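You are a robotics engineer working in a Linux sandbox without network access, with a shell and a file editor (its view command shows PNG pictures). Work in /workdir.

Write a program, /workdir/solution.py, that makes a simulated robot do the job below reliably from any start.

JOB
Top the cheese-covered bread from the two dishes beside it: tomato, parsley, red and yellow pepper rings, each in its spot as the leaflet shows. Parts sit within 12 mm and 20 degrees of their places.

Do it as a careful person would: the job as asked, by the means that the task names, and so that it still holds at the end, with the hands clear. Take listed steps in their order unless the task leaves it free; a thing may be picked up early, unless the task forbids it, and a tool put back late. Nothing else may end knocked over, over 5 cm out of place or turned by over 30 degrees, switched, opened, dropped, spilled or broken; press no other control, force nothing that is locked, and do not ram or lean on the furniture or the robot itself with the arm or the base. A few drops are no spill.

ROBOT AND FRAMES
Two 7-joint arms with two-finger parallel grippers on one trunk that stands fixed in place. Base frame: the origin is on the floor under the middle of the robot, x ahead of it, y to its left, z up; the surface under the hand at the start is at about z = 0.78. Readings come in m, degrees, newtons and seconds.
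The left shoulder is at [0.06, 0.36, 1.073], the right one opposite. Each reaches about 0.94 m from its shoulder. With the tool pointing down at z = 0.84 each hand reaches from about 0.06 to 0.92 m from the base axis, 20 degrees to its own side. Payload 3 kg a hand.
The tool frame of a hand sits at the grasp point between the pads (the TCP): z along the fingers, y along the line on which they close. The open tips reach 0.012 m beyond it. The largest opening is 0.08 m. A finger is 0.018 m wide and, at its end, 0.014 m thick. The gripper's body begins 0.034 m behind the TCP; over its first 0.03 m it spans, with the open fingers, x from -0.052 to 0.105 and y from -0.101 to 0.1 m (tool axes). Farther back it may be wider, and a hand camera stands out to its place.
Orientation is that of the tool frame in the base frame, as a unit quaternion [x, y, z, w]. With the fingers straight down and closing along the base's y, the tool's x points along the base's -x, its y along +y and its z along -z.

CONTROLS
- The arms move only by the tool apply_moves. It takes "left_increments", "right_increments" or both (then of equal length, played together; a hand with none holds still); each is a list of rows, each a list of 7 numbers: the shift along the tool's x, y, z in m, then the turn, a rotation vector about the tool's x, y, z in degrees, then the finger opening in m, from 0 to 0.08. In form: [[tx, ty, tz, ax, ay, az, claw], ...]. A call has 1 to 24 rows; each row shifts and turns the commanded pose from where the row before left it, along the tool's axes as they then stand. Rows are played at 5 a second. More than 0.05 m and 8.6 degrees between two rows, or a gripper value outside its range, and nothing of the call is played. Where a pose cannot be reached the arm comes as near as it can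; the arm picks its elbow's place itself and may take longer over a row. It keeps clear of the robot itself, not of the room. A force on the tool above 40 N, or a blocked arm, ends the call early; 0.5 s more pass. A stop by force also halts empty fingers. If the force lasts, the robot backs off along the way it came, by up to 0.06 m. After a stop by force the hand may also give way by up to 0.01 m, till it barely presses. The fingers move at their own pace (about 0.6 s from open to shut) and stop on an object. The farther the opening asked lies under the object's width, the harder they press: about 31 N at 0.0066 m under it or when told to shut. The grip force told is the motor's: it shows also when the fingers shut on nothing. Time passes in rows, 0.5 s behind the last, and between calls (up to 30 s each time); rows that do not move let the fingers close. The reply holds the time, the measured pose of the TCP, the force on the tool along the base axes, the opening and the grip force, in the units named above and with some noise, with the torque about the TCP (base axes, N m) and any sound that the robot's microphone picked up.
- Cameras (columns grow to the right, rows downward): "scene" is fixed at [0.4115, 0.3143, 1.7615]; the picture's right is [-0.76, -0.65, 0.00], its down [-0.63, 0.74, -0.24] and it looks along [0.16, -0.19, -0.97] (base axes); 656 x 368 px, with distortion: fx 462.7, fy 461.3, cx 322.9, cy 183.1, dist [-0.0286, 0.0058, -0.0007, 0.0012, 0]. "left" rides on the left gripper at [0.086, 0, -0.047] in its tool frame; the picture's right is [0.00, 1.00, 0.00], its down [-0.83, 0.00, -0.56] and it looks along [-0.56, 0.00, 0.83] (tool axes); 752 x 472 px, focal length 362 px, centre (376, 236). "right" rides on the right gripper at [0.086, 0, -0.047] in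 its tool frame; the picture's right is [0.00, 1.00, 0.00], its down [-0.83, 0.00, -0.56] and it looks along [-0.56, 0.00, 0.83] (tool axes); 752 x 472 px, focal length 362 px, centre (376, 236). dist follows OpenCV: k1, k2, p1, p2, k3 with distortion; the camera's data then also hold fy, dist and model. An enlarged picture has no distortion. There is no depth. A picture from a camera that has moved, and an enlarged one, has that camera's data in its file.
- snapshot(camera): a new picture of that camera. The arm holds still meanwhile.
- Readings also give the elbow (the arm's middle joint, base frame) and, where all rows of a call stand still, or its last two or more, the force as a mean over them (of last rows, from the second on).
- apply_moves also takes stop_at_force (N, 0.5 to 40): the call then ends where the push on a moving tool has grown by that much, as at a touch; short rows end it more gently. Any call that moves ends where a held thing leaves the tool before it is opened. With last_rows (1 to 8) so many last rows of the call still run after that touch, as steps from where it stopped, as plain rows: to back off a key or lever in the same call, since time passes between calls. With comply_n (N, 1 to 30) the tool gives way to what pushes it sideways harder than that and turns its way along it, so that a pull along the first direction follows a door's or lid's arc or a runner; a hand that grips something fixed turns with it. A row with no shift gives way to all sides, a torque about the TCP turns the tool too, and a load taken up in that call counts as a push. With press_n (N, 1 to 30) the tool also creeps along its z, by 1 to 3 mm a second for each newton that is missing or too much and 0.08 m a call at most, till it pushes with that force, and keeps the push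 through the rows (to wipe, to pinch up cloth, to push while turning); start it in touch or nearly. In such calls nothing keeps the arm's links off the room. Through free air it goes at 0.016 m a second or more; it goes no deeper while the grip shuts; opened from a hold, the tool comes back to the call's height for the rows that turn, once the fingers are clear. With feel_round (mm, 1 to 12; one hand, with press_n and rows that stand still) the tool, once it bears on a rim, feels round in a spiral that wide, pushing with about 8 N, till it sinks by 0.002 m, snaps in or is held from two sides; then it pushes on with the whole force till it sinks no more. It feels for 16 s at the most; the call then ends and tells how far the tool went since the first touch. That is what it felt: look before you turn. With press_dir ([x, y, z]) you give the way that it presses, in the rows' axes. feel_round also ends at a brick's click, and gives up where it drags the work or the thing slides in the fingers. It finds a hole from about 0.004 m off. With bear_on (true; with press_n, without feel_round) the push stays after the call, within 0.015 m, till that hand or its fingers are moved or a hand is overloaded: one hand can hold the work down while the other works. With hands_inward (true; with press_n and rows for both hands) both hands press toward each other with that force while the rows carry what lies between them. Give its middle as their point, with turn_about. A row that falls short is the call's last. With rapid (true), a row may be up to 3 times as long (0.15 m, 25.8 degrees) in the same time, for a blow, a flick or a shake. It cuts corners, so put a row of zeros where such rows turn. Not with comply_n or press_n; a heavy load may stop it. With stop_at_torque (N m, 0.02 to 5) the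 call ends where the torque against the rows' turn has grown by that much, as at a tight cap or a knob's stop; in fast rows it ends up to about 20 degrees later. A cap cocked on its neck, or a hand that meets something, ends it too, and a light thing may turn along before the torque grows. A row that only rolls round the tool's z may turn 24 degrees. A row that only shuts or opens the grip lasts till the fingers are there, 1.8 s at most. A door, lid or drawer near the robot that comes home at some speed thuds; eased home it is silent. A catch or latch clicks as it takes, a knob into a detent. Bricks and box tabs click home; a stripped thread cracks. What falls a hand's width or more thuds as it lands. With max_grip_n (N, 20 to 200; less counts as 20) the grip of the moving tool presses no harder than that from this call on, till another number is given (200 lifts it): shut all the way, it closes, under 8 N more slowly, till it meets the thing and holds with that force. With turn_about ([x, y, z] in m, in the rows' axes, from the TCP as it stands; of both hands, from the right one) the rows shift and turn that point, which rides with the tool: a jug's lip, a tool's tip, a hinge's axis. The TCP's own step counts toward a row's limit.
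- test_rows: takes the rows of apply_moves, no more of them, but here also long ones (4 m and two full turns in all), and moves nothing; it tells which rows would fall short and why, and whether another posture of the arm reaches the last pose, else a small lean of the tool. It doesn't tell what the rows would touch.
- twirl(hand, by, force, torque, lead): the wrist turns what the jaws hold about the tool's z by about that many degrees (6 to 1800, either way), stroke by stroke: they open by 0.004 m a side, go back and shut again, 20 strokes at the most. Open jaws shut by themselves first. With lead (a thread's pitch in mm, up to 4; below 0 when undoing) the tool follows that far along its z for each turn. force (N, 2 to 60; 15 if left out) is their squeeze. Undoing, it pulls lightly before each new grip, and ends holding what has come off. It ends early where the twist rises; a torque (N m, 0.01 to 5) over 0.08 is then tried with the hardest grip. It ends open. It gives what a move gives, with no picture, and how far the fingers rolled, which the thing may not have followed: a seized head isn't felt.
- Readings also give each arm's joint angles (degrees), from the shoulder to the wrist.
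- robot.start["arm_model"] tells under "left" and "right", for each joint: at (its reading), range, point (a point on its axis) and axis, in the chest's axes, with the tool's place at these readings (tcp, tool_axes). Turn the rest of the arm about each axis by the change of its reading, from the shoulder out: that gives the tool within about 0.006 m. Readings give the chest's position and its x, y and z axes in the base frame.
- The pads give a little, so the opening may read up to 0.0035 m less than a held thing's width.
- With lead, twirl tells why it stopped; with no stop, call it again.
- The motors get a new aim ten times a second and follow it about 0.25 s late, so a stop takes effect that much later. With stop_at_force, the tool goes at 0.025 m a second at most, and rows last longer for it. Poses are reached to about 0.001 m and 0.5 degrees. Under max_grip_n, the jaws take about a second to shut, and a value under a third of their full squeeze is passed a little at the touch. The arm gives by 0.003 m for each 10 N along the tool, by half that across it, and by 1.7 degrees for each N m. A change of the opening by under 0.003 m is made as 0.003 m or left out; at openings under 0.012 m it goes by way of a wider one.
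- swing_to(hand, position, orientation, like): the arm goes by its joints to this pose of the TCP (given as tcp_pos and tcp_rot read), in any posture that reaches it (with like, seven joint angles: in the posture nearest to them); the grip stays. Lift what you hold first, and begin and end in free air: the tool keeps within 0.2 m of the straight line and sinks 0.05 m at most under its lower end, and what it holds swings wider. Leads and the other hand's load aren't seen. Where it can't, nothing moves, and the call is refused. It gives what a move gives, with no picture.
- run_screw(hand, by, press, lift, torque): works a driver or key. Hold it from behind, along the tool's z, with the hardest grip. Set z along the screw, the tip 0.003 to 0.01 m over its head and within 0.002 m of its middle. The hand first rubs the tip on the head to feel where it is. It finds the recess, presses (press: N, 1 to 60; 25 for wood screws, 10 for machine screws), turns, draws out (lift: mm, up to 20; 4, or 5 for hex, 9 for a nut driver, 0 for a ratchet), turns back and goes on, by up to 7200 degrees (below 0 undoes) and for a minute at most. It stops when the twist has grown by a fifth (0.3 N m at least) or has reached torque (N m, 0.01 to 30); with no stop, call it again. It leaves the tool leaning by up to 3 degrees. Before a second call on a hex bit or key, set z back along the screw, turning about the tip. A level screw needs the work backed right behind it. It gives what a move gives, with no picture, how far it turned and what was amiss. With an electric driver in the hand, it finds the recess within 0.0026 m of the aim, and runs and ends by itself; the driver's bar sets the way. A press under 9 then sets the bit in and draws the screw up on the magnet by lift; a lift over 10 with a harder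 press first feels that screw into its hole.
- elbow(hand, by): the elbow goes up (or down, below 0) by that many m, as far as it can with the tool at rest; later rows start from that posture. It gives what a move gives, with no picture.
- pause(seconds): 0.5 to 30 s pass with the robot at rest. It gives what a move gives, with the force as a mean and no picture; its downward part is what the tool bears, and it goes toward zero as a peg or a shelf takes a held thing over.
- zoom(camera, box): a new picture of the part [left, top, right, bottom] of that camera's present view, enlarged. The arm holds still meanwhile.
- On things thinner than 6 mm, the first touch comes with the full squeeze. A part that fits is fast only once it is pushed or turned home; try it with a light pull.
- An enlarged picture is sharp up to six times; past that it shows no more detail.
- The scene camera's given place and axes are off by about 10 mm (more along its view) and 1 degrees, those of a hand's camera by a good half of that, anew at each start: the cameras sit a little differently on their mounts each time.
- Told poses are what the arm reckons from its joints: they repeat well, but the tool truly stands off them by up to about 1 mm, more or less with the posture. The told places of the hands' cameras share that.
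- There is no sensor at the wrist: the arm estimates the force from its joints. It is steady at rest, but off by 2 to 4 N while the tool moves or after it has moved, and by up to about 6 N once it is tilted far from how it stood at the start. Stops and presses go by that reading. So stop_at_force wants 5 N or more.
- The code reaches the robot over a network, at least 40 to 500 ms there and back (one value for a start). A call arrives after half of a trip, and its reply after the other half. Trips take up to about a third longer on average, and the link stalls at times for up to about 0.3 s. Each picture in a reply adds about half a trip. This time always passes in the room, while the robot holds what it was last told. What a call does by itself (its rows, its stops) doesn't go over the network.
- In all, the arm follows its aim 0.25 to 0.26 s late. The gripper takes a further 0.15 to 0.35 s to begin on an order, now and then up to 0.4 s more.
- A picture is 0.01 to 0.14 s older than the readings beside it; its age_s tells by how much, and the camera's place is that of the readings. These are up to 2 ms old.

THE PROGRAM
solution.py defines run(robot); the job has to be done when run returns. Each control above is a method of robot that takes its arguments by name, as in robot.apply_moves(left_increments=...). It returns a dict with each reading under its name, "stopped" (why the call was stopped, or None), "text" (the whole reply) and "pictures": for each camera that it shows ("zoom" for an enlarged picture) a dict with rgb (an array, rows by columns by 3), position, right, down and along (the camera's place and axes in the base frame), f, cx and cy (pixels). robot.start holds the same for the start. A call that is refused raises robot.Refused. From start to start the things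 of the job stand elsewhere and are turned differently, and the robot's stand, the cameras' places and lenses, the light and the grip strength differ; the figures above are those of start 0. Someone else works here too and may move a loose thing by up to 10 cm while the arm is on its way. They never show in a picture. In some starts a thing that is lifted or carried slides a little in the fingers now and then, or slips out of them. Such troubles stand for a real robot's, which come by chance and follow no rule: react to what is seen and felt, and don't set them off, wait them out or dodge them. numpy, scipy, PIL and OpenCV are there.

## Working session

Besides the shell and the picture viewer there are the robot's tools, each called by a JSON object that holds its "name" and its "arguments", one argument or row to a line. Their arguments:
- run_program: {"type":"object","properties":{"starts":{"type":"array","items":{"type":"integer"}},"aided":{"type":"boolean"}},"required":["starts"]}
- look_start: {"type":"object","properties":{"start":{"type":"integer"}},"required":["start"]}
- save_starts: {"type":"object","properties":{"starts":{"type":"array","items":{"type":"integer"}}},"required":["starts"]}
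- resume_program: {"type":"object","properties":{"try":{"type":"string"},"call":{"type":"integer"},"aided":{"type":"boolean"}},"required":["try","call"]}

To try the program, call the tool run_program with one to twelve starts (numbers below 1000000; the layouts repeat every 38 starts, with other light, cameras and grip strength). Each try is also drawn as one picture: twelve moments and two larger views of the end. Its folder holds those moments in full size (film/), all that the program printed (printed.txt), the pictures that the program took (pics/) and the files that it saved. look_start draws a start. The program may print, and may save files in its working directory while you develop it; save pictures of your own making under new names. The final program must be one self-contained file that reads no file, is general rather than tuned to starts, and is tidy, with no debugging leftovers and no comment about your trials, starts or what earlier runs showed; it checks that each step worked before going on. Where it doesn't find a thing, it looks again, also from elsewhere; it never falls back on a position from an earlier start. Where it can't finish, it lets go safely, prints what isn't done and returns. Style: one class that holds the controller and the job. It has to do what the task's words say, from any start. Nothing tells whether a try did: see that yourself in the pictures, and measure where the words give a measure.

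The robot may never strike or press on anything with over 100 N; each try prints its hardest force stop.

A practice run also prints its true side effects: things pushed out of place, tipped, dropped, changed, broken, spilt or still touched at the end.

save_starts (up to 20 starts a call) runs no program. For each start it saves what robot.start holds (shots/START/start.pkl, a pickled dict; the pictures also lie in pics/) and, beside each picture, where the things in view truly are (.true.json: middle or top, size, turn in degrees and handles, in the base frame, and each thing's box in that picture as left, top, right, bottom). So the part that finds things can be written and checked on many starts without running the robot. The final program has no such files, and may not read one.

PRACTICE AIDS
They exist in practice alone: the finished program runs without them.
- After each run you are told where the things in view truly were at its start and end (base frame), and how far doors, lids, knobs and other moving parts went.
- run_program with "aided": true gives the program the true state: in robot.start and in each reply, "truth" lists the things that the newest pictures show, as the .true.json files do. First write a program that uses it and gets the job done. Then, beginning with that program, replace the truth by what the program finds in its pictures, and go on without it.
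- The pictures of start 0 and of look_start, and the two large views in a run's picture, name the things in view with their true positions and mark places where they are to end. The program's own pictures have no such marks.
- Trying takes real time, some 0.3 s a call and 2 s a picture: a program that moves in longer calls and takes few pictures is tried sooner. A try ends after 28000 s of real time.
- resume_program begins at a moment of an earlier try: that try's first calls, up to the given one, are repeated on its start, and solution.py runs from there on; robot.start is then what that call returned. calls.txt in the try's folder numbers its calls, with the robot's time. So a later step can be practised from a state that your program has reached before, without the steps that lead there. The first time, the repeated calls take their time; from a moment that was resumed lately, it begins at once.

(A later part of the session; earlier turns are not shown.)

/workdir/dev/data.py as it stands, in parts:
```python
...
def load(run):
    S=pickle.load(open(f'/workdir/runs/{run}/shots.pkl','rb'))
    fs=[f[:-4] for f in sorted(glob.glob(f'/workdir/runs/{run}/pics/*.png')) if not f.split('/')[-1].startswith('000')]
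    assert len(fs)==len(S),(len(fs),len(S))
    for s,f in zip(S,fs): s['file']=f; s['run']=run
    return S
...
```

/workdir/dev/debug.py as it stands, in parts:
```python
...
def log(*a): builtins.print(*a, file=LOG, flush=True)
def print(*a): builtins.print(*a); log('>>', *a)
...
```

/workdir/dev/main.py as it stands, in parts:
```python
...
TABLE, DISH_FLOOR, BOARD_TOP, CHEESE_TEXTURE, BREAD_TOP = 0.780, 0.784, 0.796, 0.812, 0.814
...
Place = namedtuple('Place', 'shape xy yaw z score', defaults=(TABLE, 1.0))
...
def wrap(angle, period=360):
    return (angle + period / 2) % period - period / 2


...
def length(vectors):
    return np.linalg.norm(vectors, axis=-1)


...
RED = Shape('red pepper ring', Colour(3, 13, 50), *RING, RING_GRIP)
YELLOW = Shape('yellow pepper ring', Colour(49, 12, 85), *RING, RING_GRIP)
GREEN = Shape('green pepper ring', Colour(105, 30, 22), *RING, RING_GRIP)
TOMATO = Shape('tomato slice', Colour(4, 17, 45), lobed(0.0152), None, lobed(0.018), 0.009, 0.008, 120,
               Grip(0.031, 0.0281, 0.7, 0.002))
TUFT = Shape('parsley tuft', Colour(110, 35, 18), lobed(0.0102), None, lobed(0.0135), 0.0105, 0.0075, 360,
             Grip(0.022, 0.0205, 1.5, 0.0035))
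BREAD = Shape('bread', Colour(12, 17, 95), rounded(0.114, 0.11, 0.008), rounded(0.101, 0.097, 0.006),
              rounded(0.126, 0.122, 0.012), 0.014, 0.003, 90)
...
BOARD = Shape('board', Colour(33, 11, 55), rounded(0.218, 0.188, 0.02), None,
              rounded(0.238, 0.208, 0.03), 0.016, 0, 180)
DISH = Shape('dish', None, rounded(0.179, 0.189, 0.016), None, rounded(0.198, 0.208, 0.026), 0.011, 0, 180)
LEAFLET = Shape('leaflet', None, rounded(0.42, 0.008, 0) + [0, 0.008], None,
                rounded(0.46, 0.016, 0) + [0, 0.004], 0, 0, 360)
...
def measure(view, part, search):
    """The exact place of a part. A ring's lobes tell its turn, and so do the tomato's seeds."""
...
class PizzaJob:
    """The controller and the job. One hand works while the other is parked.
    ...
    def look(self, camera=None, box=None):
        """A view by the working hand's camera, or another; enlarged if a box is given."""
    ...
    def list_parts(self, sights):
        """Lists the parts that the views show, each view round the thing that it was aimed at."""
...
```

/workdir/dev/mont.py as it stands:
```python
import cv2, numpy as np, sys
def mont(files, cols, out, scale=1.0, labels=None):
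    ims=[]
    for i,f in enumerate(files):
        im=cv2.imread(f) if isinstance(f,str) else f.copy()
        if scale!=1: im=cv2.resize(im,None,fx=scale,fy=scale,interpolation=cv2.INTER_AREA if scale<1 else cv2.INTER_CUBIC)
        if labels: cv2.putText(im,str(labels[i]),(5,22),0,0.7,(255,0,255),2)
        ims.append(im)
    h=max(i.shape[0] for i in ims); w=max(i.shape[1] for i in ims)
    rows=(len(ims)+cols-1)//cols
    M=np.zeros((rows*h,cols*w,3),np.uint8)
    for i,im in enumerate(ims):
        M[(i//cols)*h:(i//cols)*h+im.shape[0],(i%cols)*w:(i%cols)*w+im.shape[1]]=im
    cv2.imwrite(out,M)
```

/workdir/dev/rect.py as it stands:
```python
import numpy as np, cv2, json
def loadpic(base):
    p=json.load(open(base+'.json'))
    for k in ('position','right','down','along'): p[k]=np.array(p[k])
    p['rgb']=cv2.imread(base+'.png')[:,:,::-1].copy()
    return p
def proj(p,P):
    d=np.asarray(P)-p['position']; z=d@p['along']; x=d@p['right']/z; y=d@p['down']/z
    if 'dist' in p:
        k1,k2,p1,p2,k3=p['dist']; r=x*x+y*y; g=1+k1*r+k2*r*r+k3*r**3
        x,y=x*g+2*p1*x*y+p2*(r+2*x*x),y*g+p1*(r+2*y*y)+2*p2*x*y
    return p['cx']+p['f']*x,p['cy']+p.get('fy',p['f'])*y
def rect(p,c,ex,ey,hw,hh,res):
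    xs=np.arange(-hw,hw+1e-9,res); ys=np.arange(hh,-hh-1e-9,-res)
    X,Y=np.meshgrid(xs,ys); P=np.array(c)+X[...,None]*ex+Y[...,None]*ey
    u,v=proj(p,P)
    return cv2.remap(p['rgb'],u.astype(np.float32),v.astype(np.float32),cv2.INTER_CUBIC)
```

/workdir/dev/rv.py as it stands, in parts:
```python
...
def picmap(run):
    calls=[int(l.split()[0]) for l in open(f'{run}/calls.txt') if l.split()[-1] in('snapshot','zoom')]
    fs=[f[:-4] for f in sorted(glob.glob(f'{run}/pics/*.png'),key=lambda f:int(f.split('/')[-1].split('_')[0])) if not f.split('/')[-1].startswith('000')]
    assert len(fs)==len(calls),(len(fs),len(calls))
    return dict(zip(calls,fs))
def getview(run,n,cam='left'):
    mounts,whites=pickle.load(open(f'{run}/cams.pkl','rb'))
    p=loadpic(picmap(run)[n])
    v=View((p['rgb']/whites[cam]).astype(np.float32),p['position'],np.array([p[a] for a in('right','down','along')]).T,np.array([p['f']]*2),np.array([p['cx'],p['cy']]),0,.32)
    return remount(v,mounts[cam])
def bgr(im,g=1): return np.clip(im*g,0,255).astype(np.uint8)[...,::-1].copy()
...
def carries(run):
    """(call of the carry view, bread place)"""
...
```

```bash
cd /workdir; grep -h "arm to leaflet" runs/023_*/log.txt | cut -c1-200; grep -v "ask\|  down\|green\|dish \[\|board \[" runs/023_start14/log.txt | cut -c1-175 | head -150
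```

```text
arm to leaflet (np.float64(0.22166793935078083), 121, array([   0.651,   -0.17 ,    0.831, -134.611,   -0.184]), array([0.316, 0.161, 1.114]))
arm to leaflet (np.float64(0.19957114680877025), 40, array([  0.468,  -0.312,   0.798, -58.154,  -0.212]), array([0.267, 0.109, 1.108]))
arm to leaflet (np.float64(0.20606886609617572), 155, array([   0.393,   -0.224,    0.799, -150.204,   -0.192]), array([0.275, 0.17 , 1.229]))
arm to leaflet (np.float64(0.2099515962541412), 255, array([ 0.503, -0.123,  0.8  ,  5.043, -0.338]), array([ 0.239, -0.278,  1.334]))
arm to leaflet (np.float64(0.20010361090373271), 164, array([ 0.441, -0.164,  0.8  , -2.177, -0.119]), array([0.223, 0.152, 1.265]))
arm to leaflet (np.float64(0.19884512860447792), 119, array([ 0.617,  0.006,  0.831, 44.305, -0.106]), array([0.273, 0.215, 1.274]))
arm to leaflet (np.float64(0.2074806657098718), 144, array([  0.472,  -0.301,   0.799, -96.324,  -0.018]), array([0.277, 0.12 , 1.116]))
arm to leaflet (np.float64(0.21629324316936452), 120, array([  0.483,   0.29 ,   0.83 , -91.621,   0.   ]), array([0.194, 0.349, 1.371]))
arm to leaflet (np.float64(0.15011908088562823), 128, array([ 0.367,  0.203,  0.802, 44.872, 26.004]), array([0.175, 0.285, 1.369]))
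arm to leaflet (np.float64(0.2026151212094934), 127, array([ 0.458, -0.179,  0.799, -1.146,  0.001]), array([0.242, 0.154, 1.249]))
survey call 6 t 11.1 left
   view 10 [  0.576   0.047   1.083 -31.229  10.138]
   view 13 [  0.587   0.03    1.014 -32.058  10.248]
   view 16 [  0.583   0.013   0.955 -96.998   9.836]
   view 19 [ 0.613  0.042  0.904 22.78   9.896]
   view 22 [  0.585   0.031   1.016 -32.389   9.769]
  mount [2.949 1.339 7.488] [0.731 0.418 0.671]
   view 25 [  0.57    0.04    1.085 -31.815   9.914]
   view 29 [  0.768   0.209   1.013 -12.321  10.254]
   view 33 [  0.424  -0.121   1.014 -52.595   9.904]
     bread [584.7  37.7] y224 z0.796 s0.73 [0. 0.] 0
     leafle [ 618.3 -172.8] y224 z0.780 s0.73 [120.6 175.8] 0
     parsle [ 370.6 -137.5] y214 z0.784 s0.85 [275.9 -20.3] -10
     parsle [451.9 -67.2] y272 z0.784 s0.84 [168.6 -15.3] 48
     red pe [782.4 255.4] y100 z0.784 s0.86 [-293.3  -21.8] -4
     yellow [740.5 227.6] y48 z0.784 s0.82 [-243.7  -30.5] -56
     parsle [ 423.9 -189.9] y110 z0.784 s0.87 [273.3  54.4] -114
     red pe [782.7 170. ] y104 z0.784 s0.85 [-234.6   40.3] 0
     parsle [ 504.  -121.8] y182 z0.784 s0.86 [168.3  60.1] -42
     tomato [ 462.4 -153.5] y-36 z0.784 s0.82 [220.4  54.5] -20
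     yellow [741.1 137.6] y60 z0.784 s0.85 [-182.2   35.2] -44
     parsle [533.6  94.4] y221 z0.780 s0.52 [ -2.  -76.3] -2
     tomato [ 252.  -125.4] y8 z0.780 s0.46 [ 353.6 -110.7] 24
     parsle [673.1  89.3] y224 z0.780 s0.47 [-99.6  23.4] 0
tomato slice (0, 0) call 34 t 44.5
   take 0.0 [  0.462  -0.154   0.798 -51.038   0.   ] put 0.0 [  0.585   0.038   0.828 -31.5     0.   ] shift [0. 0.] tests 11 | was tomato [ 462.4 -153.5] y-36 z0.784 s0.82
     saw 37 tomato [ 462.  -153.1] y-37 z0.784 s0.86 diff [-0.4  0.4] -1
      STOP 41 stopped in row 1 (left hand): the held thing left the tool; the commanded pose is now the measured one
     saw 44 tomato [584.2  38.1] y-16 z0.838 s0.82 diff [-1.6  0. ] 1
     load F 1.6 [0. 0. 1.]
     saw 50 tomato [582.3  38.9] y-12 z0.814 s0.85 diff [-2.4  1.2] 4
red pepper ring (-0.033, 0.033) call 50 t 68.1
   take 0.0 [  0.783   0.17    0.798 -23.5     0.   ] put 0.0 [  0.631   0.036   0.828 -24.      0.   ] shift [ 0. -0.] tests 12 | was red pe [782.7 170. ] y104 z0.784 s0.85
     saw 53 red pe [782.7 170. ] y104 z0.784 s0.86 diff [0. 0.] 0
     saw 59 red pe [629.4  37.8] y108 z0.838 s0.86 diff [-1.6  0.8] 4
     load F 2.1 [0. 0. 1.]
     saw 64 red pe [631.4  36.5] y108 z0.814 s0.82 diff [0. 0.] 4
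red pepper ring (0.033, -0.033) call 64 t 87.3
   take 0.0 [0.782 0.255 0.798 2.5   0.   ] put 0.0 [0.538 0.039 0.828 6.    0.   ] shift [0. 0.] tests 13 | was red pe [782.4 255.4] y100 z0.784 s0.86
     saw 67 red pe [782.  255.4] y100 z0.784 s0.87 diff [-0.4  0. ] 0
     saw 73 red pe [537.7  37.5] y108 z0.838 s0.60 diff [-1.2 -1.2] 4
     load F 1.4 [0. 0. 1.]
     saw 78 red pe [537.6  36.9] y108 z0.814 s0.82 diff [-0.4 -2. ] 4
yellow pepper ring (0.033, 0.033) call 78 t 107.8
   take 0.0 [0.74  0.228 0.798 3.    0.   ] put 0.0 [  0.583  -0.009   0.828 -61.5     0.   ] shift [0. 0.] tests 14 | was yellow [740.5 227.6] y48 z0.784 s0.82
     saw 81 yellow [740.1 227.6] y52 z0.784 s0.84 diff [-0.4  0. ] 4
     saw 87 yellow [581.6  -7.8] y100 z0.838 s0.87 diff [0.  1.2] -4
     load F 2.2 [0. 0. 1.]
     saw 92 yellow [584.3  -7.4] y100 z0.814 s0.68 diff [0.8 1.6] -4
yellow pepper ring (-0.033, -0.033) call 92 t 128.2
   take 0.0 [ 0.741  0.138  0.798 -0.     0.   ] put 0.2 [ 0.586  0.084  0.828 43.5    0.   ] shift [-0. -0.] tests 15 | was yellow [741.1 137.6] y60 z0.784 s0.85
     saw 95 yellow [741.5 137.6] y64 z0.784 s0.84 diff [0.4 0. ] 4
     saw 101 yellow [585.6  82.8] y100 z0.838 s0.82 diff [-0.8 -0.8] -4
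     load F 1.9 [0. 0. 1.]
>> Looking again: the bread is not where it was
survey call 107 t 151.2 left
   view 110 [  0.569   0.041   1.085 -11.413  10.038]
   view 114 [ 0.765  0.196  1.014  6.563 10.232]
   view 118 [  0.443  -0.132   1.013 -31.94    9.723]
     bread [584.7  37.7] y225 z0.796 s0.58 [0. 0.] 0
     leafle [ 629.  -164.1] y224 z0.780 s0.70 [111.4 174. ] -2
     parsle [ 370.2 -137.8] y215 z0.784 s0.86 [275.8 -27.6] -10
     tomato [583.   38.4] y-11 z0.814 s0.83 [ 0.7 -1.7] 4
     yellow [740.7 136.7] y64 z0.784 s0.84 [-180.3   40.3] -41
     parsle [451.9 -67.6] y271 z0.784 s0.83 [168.4 -19.5] 46
     parsle [ 423.7 -189.9] y109 z0.784 s0.87 [274.8  47. ] -116
     parsle [ 503.5 -122.1] y183 z0.784 s0.88 [170.4  55.6] -42
     red pe [538.5  37.3] y108 z0.814 s0.69 [ 32.9 -32.4] 3
     red pe [631.9  35.4] y108 z0.814 s0.69 [-31.8  35. ] 3
     parsle [556.9   8.6] y160 z0.814 s0.51 [40.2  0.9] -65
     yellow [583.8  -8. ] y96 z0.814 s0.52 [33.  31.7] -9
     parsle [606.5  14.6] y334 z0.814 s0.50 [ 1.  31.7] 109
yellow pepper ring (-0.033, -0.033) call 119 t 164.4
   take 0.0 [0.741 0.137 0.798 4.    0.   ] put 0.3 [ 0.585  0.084  0.828 45.     0.   ] shift [-0. -0.] tests 19 | was yellow [740.7 136.7] y64 z0.784 s0.84
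     saw 122 yellow [741.1 136.7] y64 z0.784 s0.81 diff [0.4 0. ] 0
     saw 128 yellow [583.2  83.3] y104 z0.838 s0.78 diff [-0.8 -1.2] -1
     load F 1.5 [0. 0. 1.]
>> Looking again: the bread is not where it was
survey call 134 t 191.9 left
   view 137 [  0.574   0.052   1.085 -51.896   9.953]
   view 141 [  0.763   0.196   1.014 -33.117   9.912]
   view 145 [  0.441  -0.133   1.016 -72.206  10.004]
     bread [584.7  38.4] y224 z0.796 s0.58 [0. 0.] 0
     leafle [ 617.  -174.1] y224 z0.780 s0.74 [122.9 176.4] 0
     parsle [452.2 -67.2] y273 z0.784 s0.85 [168.8 -14.6] 50
     parsle [ 370.5 -137.4] y214 z0.784 s0.87 [276.4 -19.9] -10
     tomato [583.2  38.5] y-11 z0.814 s0.81 [ 1.  -1.1] 5
     parsle [ 504.2 -121.7] y181 z0.784 s0.86 [168.6  60.7] -42
     parsle [ 424.  -189.8] y108 z0.784 s0.88 [273.7  54.9] -116
     yellow [740.8 136.6] y64 z0.784 s0.84 [-180.9   36.2] -40
     red pe [630.7  37.6] y108 z0.814 s0.86 [-32.8  32.2] 4
     red pe [538.5  37.1] y108 z0.814 s0.59 [ 34.4 -30.9] 4
     parsle [606.8  16.3] y339 z0.814 s0.59 [-0.9 31.2] 116
     parsle [659.9  82.8] y95 z0.796 s0.49 [-85.1  19.6] -128
     parsle [556.8   8.9] y214 z0.814 s0.54 [40.5  2.2] -10
     yellow [584.   -7.4] y96 z0.814 s0.48 [32.1 32.8] -8
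yellow pepper ring (-0.033, -0.033) call 146 t 205.4
   take 0.0 [ 0.741  0.137  0.798 11.5    0.   ] put 0.4 [ 0.586  0.085  0.828 51.     0.   ] shift [0. 0.] tests 23 | was yellow [740.8 136.6] y64 z0.784 s0.84
     saw 149 yellow [740.8 136.2] y64 z0.784 s0.78 diff [ 0.  -0.4] 0
      STOP 152 stopped in row 1 (left hand): the held thing left the tool; the commanded pose is now the measured one
     saw 155 yellow [585.2  83.8] y100 z0.837 s0.76 diff [-0.8 -0.8] -4
     load F 1.5 [0. 0. 1.]
>> Looking again: the bread is not where it was
survey call 164 t 239.8 right
   view 168 [ 0.573  0.028  1.085 36.984  9.94 ]
   view 171 [ 0.591  0.041  1.015 36.994  9.976]
   view 174 [  0.585   0.058   0.955 102.13    9.696]
   view 177 [  0.62    0.03    0.905 -17.898   9.98 ]
   view 180 [ 0.591  0.041  1.015 37.333 10.011]
  mount [ 1.537 -3.526 -4.493] [ 0.328 -0.182  0.075]
   view 183 [ 0.576  0.031  1.084 36.749  9.874]
   view 187 [  0.653   0.111   1.053  38.725 -14.865]
   view 191 [ 0.438 -0.128  1.015 31.446 10.242]
     bread [583.9  36.3] y225 z0.796 s0.67 [0. 0.] 0
     leafle [ 669.6 -128.1] y224 z0.780 s0.50 [ 55.7 176.9] -2
     parsle [ 369.2 -139.9] y217 z0.784 s0.86 [276.4 -27.2] -8
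     parsle [ 422.8 -191.5] y111 z0.784 s0.86 [275.   47.1] -114
     parsle [450.4 -69.2] y273 z0.784 s0.86 [169.  -19.9] 48
     red pe [537.9  35.7] y108 z0.814 s0.74 [ 32.9 -32.1] 3
     red pe [631.4  34.8] y108 z0.814 s0.80 [-32.5  34.7] 3
     parsle [ 502.5 -122.8] y186 z0.784 s0.85 [170.  55.] -39
     yellow [740.4 134.3] y64 z0.784 s0.77 [-180.    41.3] -41
     yellow [583.8  -9.2] y100 z0.814 s0.72 [32.2 32.1] -5
tomato slice (0, 0) call 192 t 272.9
>> Looking again: no tomato slice can be brought to its spot
survey call 192 t 272.9 right
   view 195 [ 0.576  0.022  1.085 56.838 10.065]
   view 199 [  0.688   0.076   1.054  58.212 -15.183]
   view 203 [ 0.437 -0.13   1.015 51.529  9.907]
     bread [583.9  36.3] y225 z0.796 s0.71 [0. 0.] 0
     leafle [ 669.6 -128.1] y224 z0.780 s0.50 [ 55.7 176.9] -2
     parsle [ 423.1 -191.9] y111 z0.784 s0.86 [275.1  47.7] -114
     parsle [ 369.1 -140.3] y218 z0.784 s0.86 [276.8 -27. ] -7
     red pe [537.6  35.8] y108 z0.814 s0.79 [ 33.1 -32.3] 3
     parsle [450.7 -69.2] y273 z0.784 s0.86 [168.8 -19.6] 48
     parsle [ 502.6 -123.3] y186 z0.784 s0.85 [170.3  55.4] -39
     red pe [631.2  34.8] y108 z0.814 s0.81 [-32.4  34.5] 3
     yellow [740.6 134.1] y64 z0.784 s0.77 [-179.9   41.7] -41
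     yellow [583.4  -9.3] y100 z0.814 s0.54 [32.6 31.9] -5
tomato slice (0, 0) call 204 t 286.9
>> Looking again: no tomato slice can be brought to its spot
survey call 204 t 286.9 right
   view 207 [ 0.568  0.032  1.084 17.092  9.868]
   view 211 [  0.629   0.15    1.053  18.551 -14.989]
   view 215 [ 0.436 -0.13   1.015 11.271  9.891]
     bread [584.6  37. ] y225 z0.796 s0.60 [0. 0.] 0
     leafle [ 642.2 -153.5] y224 z0.780 s0.65 [ 94.  175.5] -2
     parsle [ 369.3 -139.5] y216 z0.784 s0.86 [277.1 -27.4] -9
     tomato [582.5  37.4] y-13 z0.814 s0.86 [ 1.2 -1.8] 2
     red pe [538.1  36.1] y104 z0.814 s0.80 [ 33.6 -32.2] -1
```

```bash
cd /workdir; python - <<'E'
import sys; sys.path.insert(0,'dev')
from rv import *
for k in (7,10,11,13,14,15,16,17,24,46):
    print(k,{a:b.round(3) for a,b in pickle.load(open(f'runs/023_start{k}/cams.pkl','rb'))[1].items()})
run='runs/023_start14'
ims=[bgr(getview(run,n,c).rgb) for n,c in ((10,'left'),(101,'left'),(111,'left'),(138,'left'),(184,'right'),(196,'right'))]
ims+=[bgr(getview('runs/023_start15',n).rgb) for n,b in carries('runs/023_start15')[4:6]]
mont(ims,2,'dev/a.png',.8)
E
grep -n -B6 "Looking again" runs/023_start15/log.txt | cut -c1-150
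```

```text
7 {'scene': array([0.98, 1.  , 1.  ]), 'left': array([0.953, 1.   , 1.022])}
10 {'scene': array([1.   , 1.   , 0.936]), 'left': array([1.044, 1.   , 0.911])}
11 {'scene': array([1.051, 1.   , 0.945]), 'left': array([0.981, 1.   , 0.994])}
13 {'scene': array([1.009, 1.   , 0.959]), 'left': array([1.065, 1.   , 0.948])}
14 {'scene': array([0.949, 1.   , 1.   ]), 'left': array([1.086, 1.   , 0.924]), 'right': array([1.018, 1.   , 0.949])}
15 {'scene': array([0.971, 1.   , 0.987]), 'left': array([0.932, 1.   , 0.996])}
16 {'scene': array([1.   , 1.   , 0.951]), 'left': array([0.982, 1.   , 0.991])}
17 {'scene': array([1.038, 1.   , 0.954]), 'left': array([1.034, 1.   , 0.972])}
24 {'scene': array([0.966, 1.   , 0.978]), 'left': array([0.995, 1.   , 0.971])}
46 {'scene': array([0.953, 1.   , 1.006]), 'left': array([0.968, 1.   , 1.013])}
61-     down [ 0.2 -0.4  0.8] [0.1, -0.2, 0.3]
62-     ask 30.53 gap 31.3 F 3.2
63-     saw 85 yellow [548.6 -41.3] y112 z0.838 s0.82 diff [-0.4  2.8] 8
64-     load F 2.9 [0. 0. 1.]
65-     down [ 0.2 -0.3 -0.5] [0.1, 0.0, 0.0]
66-     ask 35.00 gap 35.5 F 0.0
67:>> Looking again: the bread is not where it was
--
101-     down [-0.2 -0.2  0.1] [-1.1, 0.5, 0.8]
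102-     ask 30.59 gap 31.3 F 2.4
103-     saw 127 yellow [550.9  48.1] y108 z0.837 s0.76 diff [-0.4 -1.2] 4
104-     load F 1.6 [0. 0. 1.]
105-     down [-0.4  0.3  0.9] [0.6, 0.0, 0.2]
106-     ask 35.00 gap 35.3 F 0.0
107:>> Looking again: the bread is not where it was
```

View /workdir/dev/a.png

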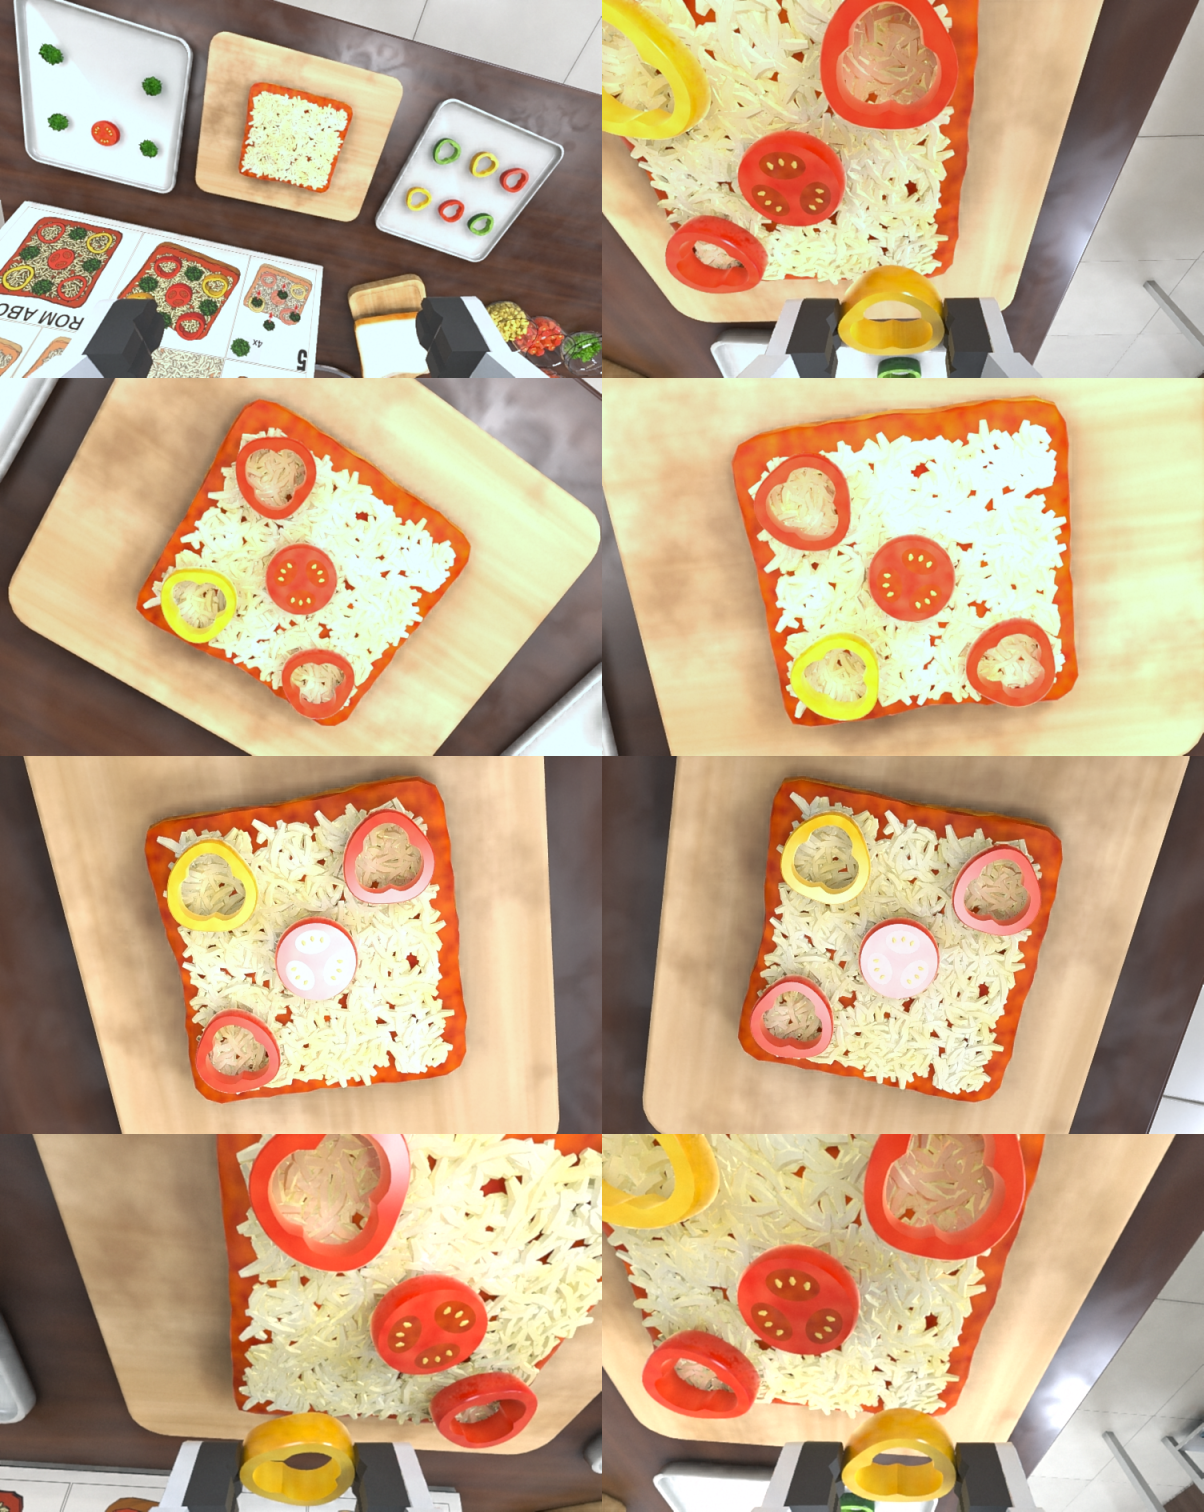

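```bash
cd /workdir; grep -v "ask\|green\|dish \[\|board \[\|view\|leafle" runs/023_start14/log.txt | cut -c1-175 | sed -n '125,290p' | grep -v "z0.784 s0.8. \[" | head -120
```

```text
>> Looking again: no tomato slice can be brought to its spot
survey call 204 t 286.9 right
     bread [584.6  37. ] y225 z0.796 s0.60 [0. 0.] 0
     tomato [582.5  37.4] y-13 z0.814 s0.86 [ 1.2 -1.8] 2
     red pe [538.1  36.1] y104 z0.814 s0.80 [ 33.6 -32.2] -1
     yellow [584.4  -8.5] y100 z0.814 s0.76 [32.3 32. ] -5
     red pe [631.6  35. ] y108 z0.814 s0.81 [-31.8  34.7] 3
yellow pepper ring (-0.033, -0.033) call 216 t 301.1
   take 3.7 [  0.735   0.134   0.801 188.     26.   ] put 1.7 [  0.583   0.089   0.831 105.     26.   ] shift [ 0. -0.] tests 39 | was yellow [741.1 135. ] y68 z0.784 s0.84
     saw 220 yellow [741.1 134.2] y64 z0.784 s0.83 diff [ 0.  -0.8] -4
     down [-0.   0.8 -0.2] [1.6, -0.6, 2.4]
     saw 226 yellow [584.5  83.4] y104 z0.838 s0.81 diff [ 0.  -0.8] -1
     load F 1.7 [0. 0. 1.]
     down [-0.4  0.2  0.4] [2.5, -1.2, 3.1]
     saw 231 yellow [583.4  83.3] y104 z0.814 s0.83 diff [-1.2 -0.4] -1
parsley tuft (0, 0.0395) call 231 t 328.2
   take 0.0 [ 0.369 -0.14   0.799 43.5    0.   ] put 2.4 [ 0.617  0.005  0.829 52.5    0.   ] shift [-0.  6.] tests 40 | was parsle [ 369.3 -139.5] y216 z0.784 s0.86
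     saw 234 parsle [ 368.9 -140.3] y216 z0.784 s0.84 diff [-0.4 -0.8] 0
     down [ 1.   0.  -0.4] [1.1, -2.4, 4.0]
     saw 244 parsle [617.5   5.8] y225 z0.839 s0.79 diff [1.6 1.6] 0
     load F 4.5 [0. 0. 1.]
     down [-0.2 -0.2 -0.5] [1.5, -0.2, 2.2]
     saw 249 parsle [616.4   4. ] y225 z0.814 s0.81 diff [-0.4 -0.8] 0
parsley tuft (0, -0.0395) call 249 t 353.9
   take 0.0 [ 0.503 -0.123  0.799  5.     0.   ] put 5.8 [ 0.552  0.069  0.829 45.     0.   ] shift [ 0. -6.] tests 41 | was parsle [ 503.2 -122.8] y185 z0.784 s0.84
     saw 252 parsle [ 502.4 -122.8] y185 z0.784 s0.85 diff [-0.8  0. ] 0
     down [0.5 0.2 0.7] [0.3, -0.8, 3.5]
     saw 262 parsle [549.3  64.6] y225 z0.838 s0.67 diff [-4.  -4.4] 0
     load F 3.7 [-0.3  0.3  4.5]
     down [0.4 0.5 0.3] [1.1, -1.5, 2.4]
     saw 267 parsle [551.6  68. ] y225 z0.814 s0.78 diff [-0.8 -1.2] 0
parsley tuft (-0.04, 0) call 267 t 378.4
   take 0.0 [ 0.451 -0.069  0.799  9.5    0.   ] put 2.7 [  0.617   0.07    0.829 -37.5     0.   ] shift [-6.  0.] tests 42 | was parsle [450.9 -68.5] y272 z0.784 s0.84
     saw 270 parsle [449.7 -68.9] y272 z0.784 s0.80 diff [-1.2 -0.4] 0
     down [0.5 0.  0. ] [1.0, 0.6, 1.8]
     saw 276 parsle [616.9  68.1] y225 z0.839 s0.81 diff [ 0.  -1.2] 0
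     load F 3.9 [0. 0. 1.]
     down [ 0.4 -0.  -0.2] [0.2, -0.5, 1.6]
     saw 281 parsle [616.3  69.1] y225 z0.814 s0.80 diff [-0.8 -0.4] 0
parsley tuft (0.04, 0) call 281 t 397.6
   take 0.0 [ 0.423 -0.191  0.799 21.     0.   ] put 4.9 [  0.552   0.004   0.829 135.      0.   ] shift [ 6. -0.] tests 43 | was parsle [ 423.3 -191.5] y111 z0.784 s0.86
     saw 284 parsle [ 423.3 -191.9] y111 z0.784 s0.85 diff [ 0.  -0.4] 0
     down [0.5 0.5 0.3] [1.1, -0.2, 1.7]
     saw 290 parsle [551.5   5. ] y225 z0.838 s0.80 diff [-1.6  0.4] 0
     load F 3.9 [0. 0. 1.]
     down [-0.1 -0.4 -0.5] [-0.8, 0.8, 2.2]
     saw 295 parsle [552.9   3.7] y225 z0.814 s0.82 diff [ 0.8 -0.8] 0
survey call 295 t 418.4 right
     bread [583.2  36.3] y226 z0.796 s0.54 [0. 0.] 0
     parsle [552.2   4. ] y224 z0.814 s0.87 [44.8  0.5] -2
     parsle [616.4   4.9] y225 z0.814 s0.87 [-0.9 45.7] 0
     red pe [538.   36.1] y108 z0.814 s0.79 [ 31.9 -32.1] 2
     parsle [551.6  68.7] y227 z0.814 s0.83 [ -0.9 -45.2] 2
     parsle [616.8  69.1] y226 z0.814 s0.84 [-46.9   1. ] 0
     red pe [631.1  35.1] y108 z0.814 s0.81 [-32.7  35. ] 2
     yellow [583.8  -8.9] y100 z0.814 s0.72 [31.8 32.1] -6
     yellow [582.7  83.7] y104 z0.814 s0.49 [-33.5 -33.5] -2
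tomato slice (0, 0) call 307 t 431.5
>> Looking again: no tomato slice can be brought to its spot
survey call 309 t 439.2 left
     bread [583.8  38.3] y225 z0.796 s0.45 [0. 0.] 0
     tomato [582.6  38.8] y-12 z0.814 s0.82 [ 0.5 -1.2] 3
     parsle [552.7   5.4] y222 z0.814 s0.78 [45.2  1.2] -3
     parsle [552.7  70.4] y224 z0.814 s0.73 [ -0.7 -44.7] -1
     red pe [538.5  37.4] y108 z0.814 s0.67 [ 32.6 -31.4] 3
     parsle [617.    6.2] y223 z0.814 s0.72 [-0.8 46.1] -2
     parsle [617.4  69.6] y27 z0.814 s0.78 [-45.9   1.6] 162
     red pe [631.6  35.6] y112 z0.814 s0.67 [-31.9  35.8] 7
     tomato [724.4  74. ] y-29 z0.780 s0.46 [-124.6   74.2] -14
     parsle [667.   88.9] y282 z0.796 s0.46 [-94.6  23.1] 57
     yellow [581.  -10.2] y0 z0.814 s0.49 [36.3 32.4] 15
yellow pepper ring (0.033, 0.033) call 321 t 455.4
   take 5.6 [ 0.581 -0.01   0.828 22.5    0.   ] put 1.8 [ 0.585 -0.013  0.828  7.5    0.   ] shift [2. 4.] tests 51 | was yellow [581.  -10.2] y0 z0.814 s0.49
     saw 324 yellow [583.8  -7.8] y100 z0.814 s0.56 diff [2.8 2.4] -20
survey call 328 t 468.8 left
     bread [584.5  39. ] y224 z0.796 s0.45 [0. 0.] 0
     tomato [583.5  38.5] y-12 z0.814 s0.85 [ 1.1 -0.3] 5
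     parsle [553.2   5.5] y222 z0.814 s0.80 [45.7  2.8] -2
     parsle [553.3  69.7] y228 z0.814 s0.80 [  1.5 -43.8] 4
     parsle [617.5  69.7] y224 z0.814 s0.83 [-45.    0.4] 0
     parsle [617.8   5.9] y223 z0.814 s0.75 [-1.4 46.9] 0
     red pe [538.6  37.1] y108 z0.814 s0.68 [ 34.5 -30.2] 4
     red pe [632.2  35.2] y108 z0.814 s0.73 [-32.   35.6] 4
     yellow [584.   -7.8] y100 z0.814 s0.73 [32.6 33.6] -4
yellow pepper ring (-0.033, -0.033) call 340 t 481.8
>> Looking again: no yellow pepper ring can be brought to its spot
survey call 340 t 481.8 left
     bread [584.5  39. ] y224 z0.796 s0.44 [0. 0.] 0
     tomato [583.5  38.8] y-12 z0.814 s0.85 [ 0.9 -0.6] 4
     parsle [553.2  70.4] y226 z0.814 s0.80 [  0.3 -44.4] 2
     parsle [553.2   6.2] y222 z0.814 s0.82 [45.3  1.4] -2
     parsle [618.7  70. ] y223 z0.814 s0.79 [-46.1   1.9] -2
     red pe [539.   37.4] y108 z0.814 s0.72 [ 33.6 -30.8] 4
     parsle [617.9   5.8] y222 z0.814 s0.80 [-0.6 47.1] -2
     red pe [632.1  35.5] y112 z0.814 s0.77 [-31.5  35.9] 8
     yellow [584.3  -7.6] y100 z0.814 s0.56 [32.8 33.1] -4
yellow pepper ring (-0.033, -0.033) call 352 t 497.6
>> Looking again: no yellow pepper ring can be brought to its spot
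survey call 352 t 497.6 left
     bread [584.5  38.3] y225 z0.796 s0.45 [0. 0.] 0
     tomato [583.2  38.9] y-12 z0.814 s0.83 [ 0.5 -1.4] 3
     parsle [553.    5.9] y221 z0.814 s0.80 [45.2  0.6] -4
     parsle [553.   70.1] y226 z0.814 s0.76 [ -0.2 -44.8] 1
     red pe [538.4  37.5] y104 z0.814 s0.69 [ 33.1 -32. ] -1
     parsle [618.5  70.1] y223 z0.814 s0.75 [-46.6   1.6] -2
     parsle [617.6   5.9] y223 z0.814 s0.74 [-0.5 46.3] -2
     red pe [631.8  35.6] y108 z0.814 s0.71 [-31.6  35.3] 3
     yellow [585.8  -8.2] y96 z0.814 s0.74 [32.  33.8] -9
     tomato [723.5  74.3] y-33 z0.780 s0.46 [-123.7   72.8] -18
yellow pepper ring (-0.033, -0.033) call 364 t 513.3
>> Looking again: no yellow pepper ring can be brought to its spot
survey call 367 t 524.3 right
     bread [583.8  37. ] y225 z0.796 s0.49 [0. 0.] 0
     parsle [552.8   4.3] y223 z0.814 s0.86 [45.1  1.2] -2
     tomato [583.   37.4] y-13 z0.814 s0.85 [ 0.3 -0.9] 2
     parsle [552.3  68.5] y226 z0.814 s0.83 [ -0.  -44.6] 1
     red pe [538.2  35.9] y104 z0.814 s0.79 [ 33.  -31.5] -1
     parsle [617.1   5.2] y224 z0.814 s0.85 [-1.1 46. ] -1
     parsle [617.5  69.1] y225 z0.814 s0.85 [-46.5   1.1] 0
     red pe [631.7  35. ] y108 z0.814 s0.81 [-32.5  35.3] 3
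```

```bash
cd /workdir; cat > dev/off.py <<'E'
"""Offline replay of the perception over logged runs."""
import sys,re,json,pickle,glob,importlib,os; sys.path.insert(0,'/workdir/dev')
import main
from main import *
from mont import mont
from rect import loadpic
from rv import picmap,bgr
cv2.setNumThreads(1)
SH={'tomato':TOMATO,'red pe':RED,'yellow':YELLOW,'green ':GREEN,'parsle':TUFT,'bread':BREAD,'board':BOARD,'leafle':LEAFLET,'dish':DISH}
PAT=r'(tomato|red pe|yellow|green |parsle|bread|board|leafle|dish) \[\s*([-\d.]+)\s+([-\d.]+)\s*\] y([-\d]+) z([\d.]+) s([-\d.]+)'
def place(m): return Place(SH[m[1]],np.array([float(m[2]),float(m[3])])/1000,float(m[4]),float(m[5]),float(m[6]))
class Fake:
    start={}
    def snapshot(s,camera): return {'pictures':{camera:s.p}}
class Run:
    def __init__(s,run):
        s.run=run; s.pm=picmap(run); s.job=PizzaJob(Fake()); s.job.mounts,s.job.whites=pickle.load(open(f'{run}/cams.pkl','rb'))
        s.surveys=[]; s.saws=[]; L=open(run+'/log.txt').read().split('\n'); cur=None
        for i,l in enumerate(L):
            m=re.match(r'survey call (\d+) t \S+ (\w+)',l)
            if m: cur=dict(n=int(m[1]),hand=m[2],things=[]); s.surveys.append(cur); laid=None
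            m=re.match(r'\s+'+PAT,l)
            if m: cur['things'].append(place(m))
            m=re.match(r'\s+saw (\d+) (.*)',l)
            if m:
                p=place(re.match(PAT,m[2])); kind='carry' if p.z>.82 else 'post' if p.z>.8 else 'hover'
                if laid is None: laid=[q for q in cur['things'] if q.shape.grip and q.z==BREAD_TOP and q.score>.6]
                if not(kind=='carry' and s.saws and s.saws[-1]['n']==int(m[1])): s.saws.append(dict(n=int(m[1]),p=p,kind=kind,hand=cur['hand'],bread=cur['things'][0],laid=list(laid)))
                if kind=='post': laid.append(p)
        ns=[x['n'] for x in s.surveys]+[1e9]
        for x,e in zip(s.surveys,ns[1:]): x['zooms']=[n for n,f in s.pm.items() if 'zoom' in f and x['n']<n<=e]
        s.surveys=[x for x in s.surveys if x['things']]
    def view(s,n,hand='left'):
        p=loadpic(s.pm[n]); s.job.robot.p=p; return s.job.look(hand)
    def sights(s,x):
        j=s.job; t=x['things']; j.bread,j.board,j.leaflet=t[:3]; j.dishes=[p for p in t if p.shape is DISH]; j.hand=x['hand']
        aims=[j.bread]+j.dishes
        return [(s.view(n-d,x['hand']),a) for n,a in zip(x['zooms'],aims) for d in(1,0)]
def pmap(f,items):
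    from multiprocessing import Pool
    with Pool(min(8,os.cpu_count())) as p: return p.map(f,items,1)
E
cat > dev/ta.py <<'E'
from off import *
def one(run):
    R=Run(run); out=[]; first=[p for p in R.surveys[0]['things'] if p.shape.grip and p.z==DISH_FLOOR and p.score>.6]
    for x in R.surveys:
        sights=R.sights(x); j=R.job; j.list_parts(sights)
        laid=[s['p'] for s in R.saws if s['kind']=='post' and s['n']<=x['n']]
        good=[]; 
        for p in j.parts:
            d=lambda qs:min([length(q.xy-p.xy) for q in qs if q.shape is p.shape],default=1)
            if p.z==BREAD_TOP and d(laid)<.008: good.append(p); out.append((run,x['n'],'bread',p.shape.name,p.score,wrap(p.yaw-R.surveys[0]['things'][0].yaw,p.shape.period)))
            elif p.z==DISH_FLOOR and d(first)<.008: good.append(p); out.append((run,x['n'],'dish',p.shape.name,p.score,0))
            else: out.append((run,x['n'],'FALSE',p.shape.name,p.score,p.z))
        for q in laid:
            if not any(p.shape is q.shape and length(p.xy-q.xy)<.008 for p in good): out.append((run,x['n'],'MISS',q.shape.name,0,0))
    for s in R.saws:
        v=R.view(s['n'],s['hand']); p=measure(v._replace(fingers=np.inf) if s['kind']=='carry' else v,s['p'],.012)
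        out.append((run,s['n'],s['kind'],p.shape.name,p.score,wrap(p.yaw-s['bread'].yaw,p.shape.period) if s['kind']!='hover' else 0))
    return out
if __name__=='__main__':
    res=sum(pmap(one,sys.argv[1:]),[])
    for kind in('dish','bread','hover','carry','post'):
        for name in sorted({r[3] for r in res}):
            a=np.array([r[4:] for r in res if r[2]==kind and r[3]==name])
            if len(a): print('%-6s%-20s'%(kind,name),len(a),np.percentile(a[:,0],[0,5,50]).round(2),'yaw',np.percentile(a[:,1],[0,5,50,95,100]).round())
    for r in res:
        if r[2] in('FALSE','MISS') or r[4]<.6 or abs(r[5])>11: print(r[0][5:],*r[1:4],'%.2f %.3f'%r[4:])
E
nproc; time python dev/ta.py runs/022_* runs/023_*
```

```text
2
dish  green pepper ring    94 [0.79 0.81 0.85] yaw [0. 0. 0. 0. 0.]
dish  parsley tuft         114 [0.83 0.84 0.86] yaw [0. 0. 0. 0. 0.]
dish  red pepper ring      40 [0.85 0.85 0.86] yaw [0. 0. 0. 0. 0.]
dish  tomato slice         20 [0.82 0.84 0.85] yaw [0. 0. 0. 0. 0.]
dish  yellow pepper ring   48 [0.77 0.82 0.85] yaw [0. 0. 0. 0. 0.]
bread parsley tuft         118 [0.71 0.75 0.83] yaw [-121. -113.   -1.   81.  163.]
bread red pepper ring      76 [0.59 0.69 0.79] yaw [-4. -2.  2.  6.  8.]
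bread tomato slice         35 [0.81 0.83 0.86] yaw [-2. -2.  0.  5.  5.]
bread yellow pepper ring   63 [0.48 0.52 0.8 ] yaw [-8. -6. -1.  4. 16.]
hover parsley tuft         86 [0.8  0.8  0.84] yaw [0. 0. 0. 0. 0.]
hover red pepper ring      40 [0.79 0.84 0.86] yaw [0. 0. 0. 0. 0.]
hover tomato slice         20 [0.84 0.84 0.86] yaw [0. 0. 0. 0. 0.]
hover yellow pepper ring   45 [0.76 0.81 0.84] yaw [0. 0. 0. 0. 0.]
carry parsley tuft         86 [0.69 0.73 0.78] yaw [0. 0. 0. 0. 0.]
carry red pepper ring      40 [0.6  0.61 0.78] yaw [-12. -10.   2.   6.  16.]
carry tomato slice         20 [0.66 0.71 0.8 ] yaw [-6. -6. -3. -0.  1.]
carry yellow pepper ring   45 [0.67 0.71 0.8 ] yaw [-12.  -6.  -4.   7.   8.]
post  parsley tuft         80 [0.78 0.78 0.8 ] yaw [0. 0. 0. 0. 0.]
post  red pepper ring      40 [0.75 0.78 0.84] yaw [-6. -4.  2.  4.  8.]
post  tomato slice         20 [0.83 0.84 0.86] yaw [-2. -2. -0.  4.  4.]
post  yellow pepper ring   41 [0.57 0.71 0.85] yaw [-6. -6. -2.  2.  8.]
022_start1 6 FALSE tomato slice 0.46 0.780
022_start1 170 bread parsley tuft 0.84 -54.000
022_start1 170 bread parsley tuft 0.83 -111.000
022_start1 170 bread parsley tuft 0.82 64.000
022_start12 7 FALSE tomato slice 0.47 0.780
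022_start12 169 bread parsley tuft 0.87 98.000
022_start12 169 bread parsley tuft 0.86 -84.000
022_start12 169 bread parsley tuft 0.83 -117.000
022_start12 169 bread parsley tuft 0.73 -15.000
022_start19 167 bread parsley tuft 0.86 -71.000
022_start19 167 bread parsley tuft 0.84 -49.000
022_start19 167 bread parsley tuft 0.84 84.000
022_start19 167 bread yellow pepper ring 0.56 0.000
022_start19 196 bread parsley tuft 0.85 -72.000
022_start19 196 bread parsley tuft 0.85 -50.000
022_start19 196 bread parsley tuft 0.82 81.000
022_start19 224 bread parsley tuft 0.85 -72.000
022_start19 224 bread parsley tuft 0.85 -50.000
022_start19 224 bread parsley tuft 0.85 -83.000
022_start19 224 bread parsley tuft 0.83 82.000
022_start19 73 carry red pepper ring 0.65 -12.000
022_start2 169 bread parsley tuft 0.83 32.000
022_start2 169 bread parsley tuft 0.84 -22.000
022_start2 198 bread parsley tuft 0.85 32.000
022_start2 198 bread parsley tuft 0.81 -22.000
022_start2 224 bread parsley tuft 0.85 32.000
022_start2 224 bread parsley tuft 0.85 -120.000
022_start2 224 bread parsley tuft 0.82 -21.000
022_start23 178 bread parsley tuft 0.80 33.000
022_start23 178 bread parsley tuft 0.82 -83.000
022_start23 178 bread parsley tuft 0.81 -119.000
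022_start23 178 bread parsley tuft 0.78 114.000
022_start3 167 bread parsley tuft 0.83 32.000
022_start3 167 bread parsley tuft 0.83 -117.000
022_start3 167 bread parsley tuft 0.81 15.000
022_start3 167 bread parsley tuft 0.82 -23.000
022_start4 168 bread parsley tuft 0.83 37.000
022_start4 168 bread parsley tuft 0.85 -95.000
022_start4 168 bread parsley tuft 0.83 -113.000
022_start4 168 bread parsley tuft 0.78 78.000
022_start5 164 bread parsley tuft 0.83 32.000
022_start5 164 bread parsley tuft 0.83 -109.000
022_start5 164 bread parsley tuft 0.84 82.000
022_start6 7 FALSE tomato slice 0.46 0.780
022_start6 169 bread parsley tuft 0.83 27.000
022_start6 169 bread parsley tuft 0.83 -19.000
022_start6 198 bread parsley tuft 0.85 28.000
022_start6 198 bread parsley tuft 0.82 12.000
022_start6 198 bread parsley tuft 0.82 -19.000
022_start6 198 FALSE tomato slice 0.46 0.780
022_start6 198 FALSE tomato slice 0.47 0.780
022_start6 226 bread parsley tuft 0.85 28.000
022_start6 226 bread parsley tuft 0.86 -121.000
022_start6 226 bread parsley tuft 0.82 12.000
022_start6 226 bread parsley tuft 0.82 -19.000
022_start9 167 bread parsley tuft 0.85 45.000
022_start9 167 bread parsley tuft 0.83 -114.000
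022_start9 167 bread parsley tuft 0.81 -51.000
023_start11 6 FALSE tomato slice 0.46 0.780
023_start11 86 carry yellow pepper ring 0.71 -12.000
023_start14 6 FALSE parsley tuft 0.52 0.780
023_start14 6 FALSE tomato slice 0.46 0.780
023_start14 6 FALSE parsley tuft 0.47 0.780
023_start14 107 FALSE parsley tuft 0.51 0.814
023_start14 107 bread yellow pepper ring 0.52 -8.000
023_start14 107 FALSE parsley tuft 0.50 0.814
023_start14 134 bread red pepper ring 0.59 4.000
023_start14 134 FALSE parsley tuft 0.59 0.814
023_start14 134 FALSE parsley tuft 0.49 0.796
023_start14 134 FALSE parsley tuft 0.54 0.814
023_start14 134 bread yellow pepper ring 0.48 -8.000
023_start14 164 MISS tomato slice 0.00 0.000
023_start14 192 bread yellow pepper ring 0.54 -4.000
023_start14 192 MISS tomato slice 0.00 0.000
023_start14 295 bread yellow pepper ring 0.49 0.000
023_start14 295 MISS tomato slice 0.00 0.000
023_start14 309 bread parsley tuft 0.78 163.000
023_start14 309 FALSE tomato slice 0.46 0.780
023_start14 309 FALSE parsley tuft 0.46 0.796
023_start14 309 bread yellow pepper ring 0.49 16.000
023_start14 309 MISS yellow pepper ring 0.00 0.000
023_start14 328 MISS yellow pepper ring 0.00 0.000
023_start14 340 bread yellow pepper ring 0.56 -4.000
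023_start14 340 MISS yellow pepper ring 0.00 0.000
023_start14 352 FALSE tomato slice 0.46 0.780
023_start14 352 MISS yellow pepper ring 0.00 0.000
023_start14 367 MISS yellow pepper ring 0.00 0.000
023_start14 324 post yellow pepper ring 0.57 -5.000
023_start15 6 FALSE tomato slice 0.46 0.780
023_start15 133 FALSE tomato slice 0.46 0.780
023_start16 71 carry red pepper ring 0.68 -12.000
023_start17 6 FALSE tomato slice 0.48 0.780
023_start7 71 carry red pepper ring 0.60 16.000
real	1m8.437s
user	2m14.096s
sys	0m0.513s
```

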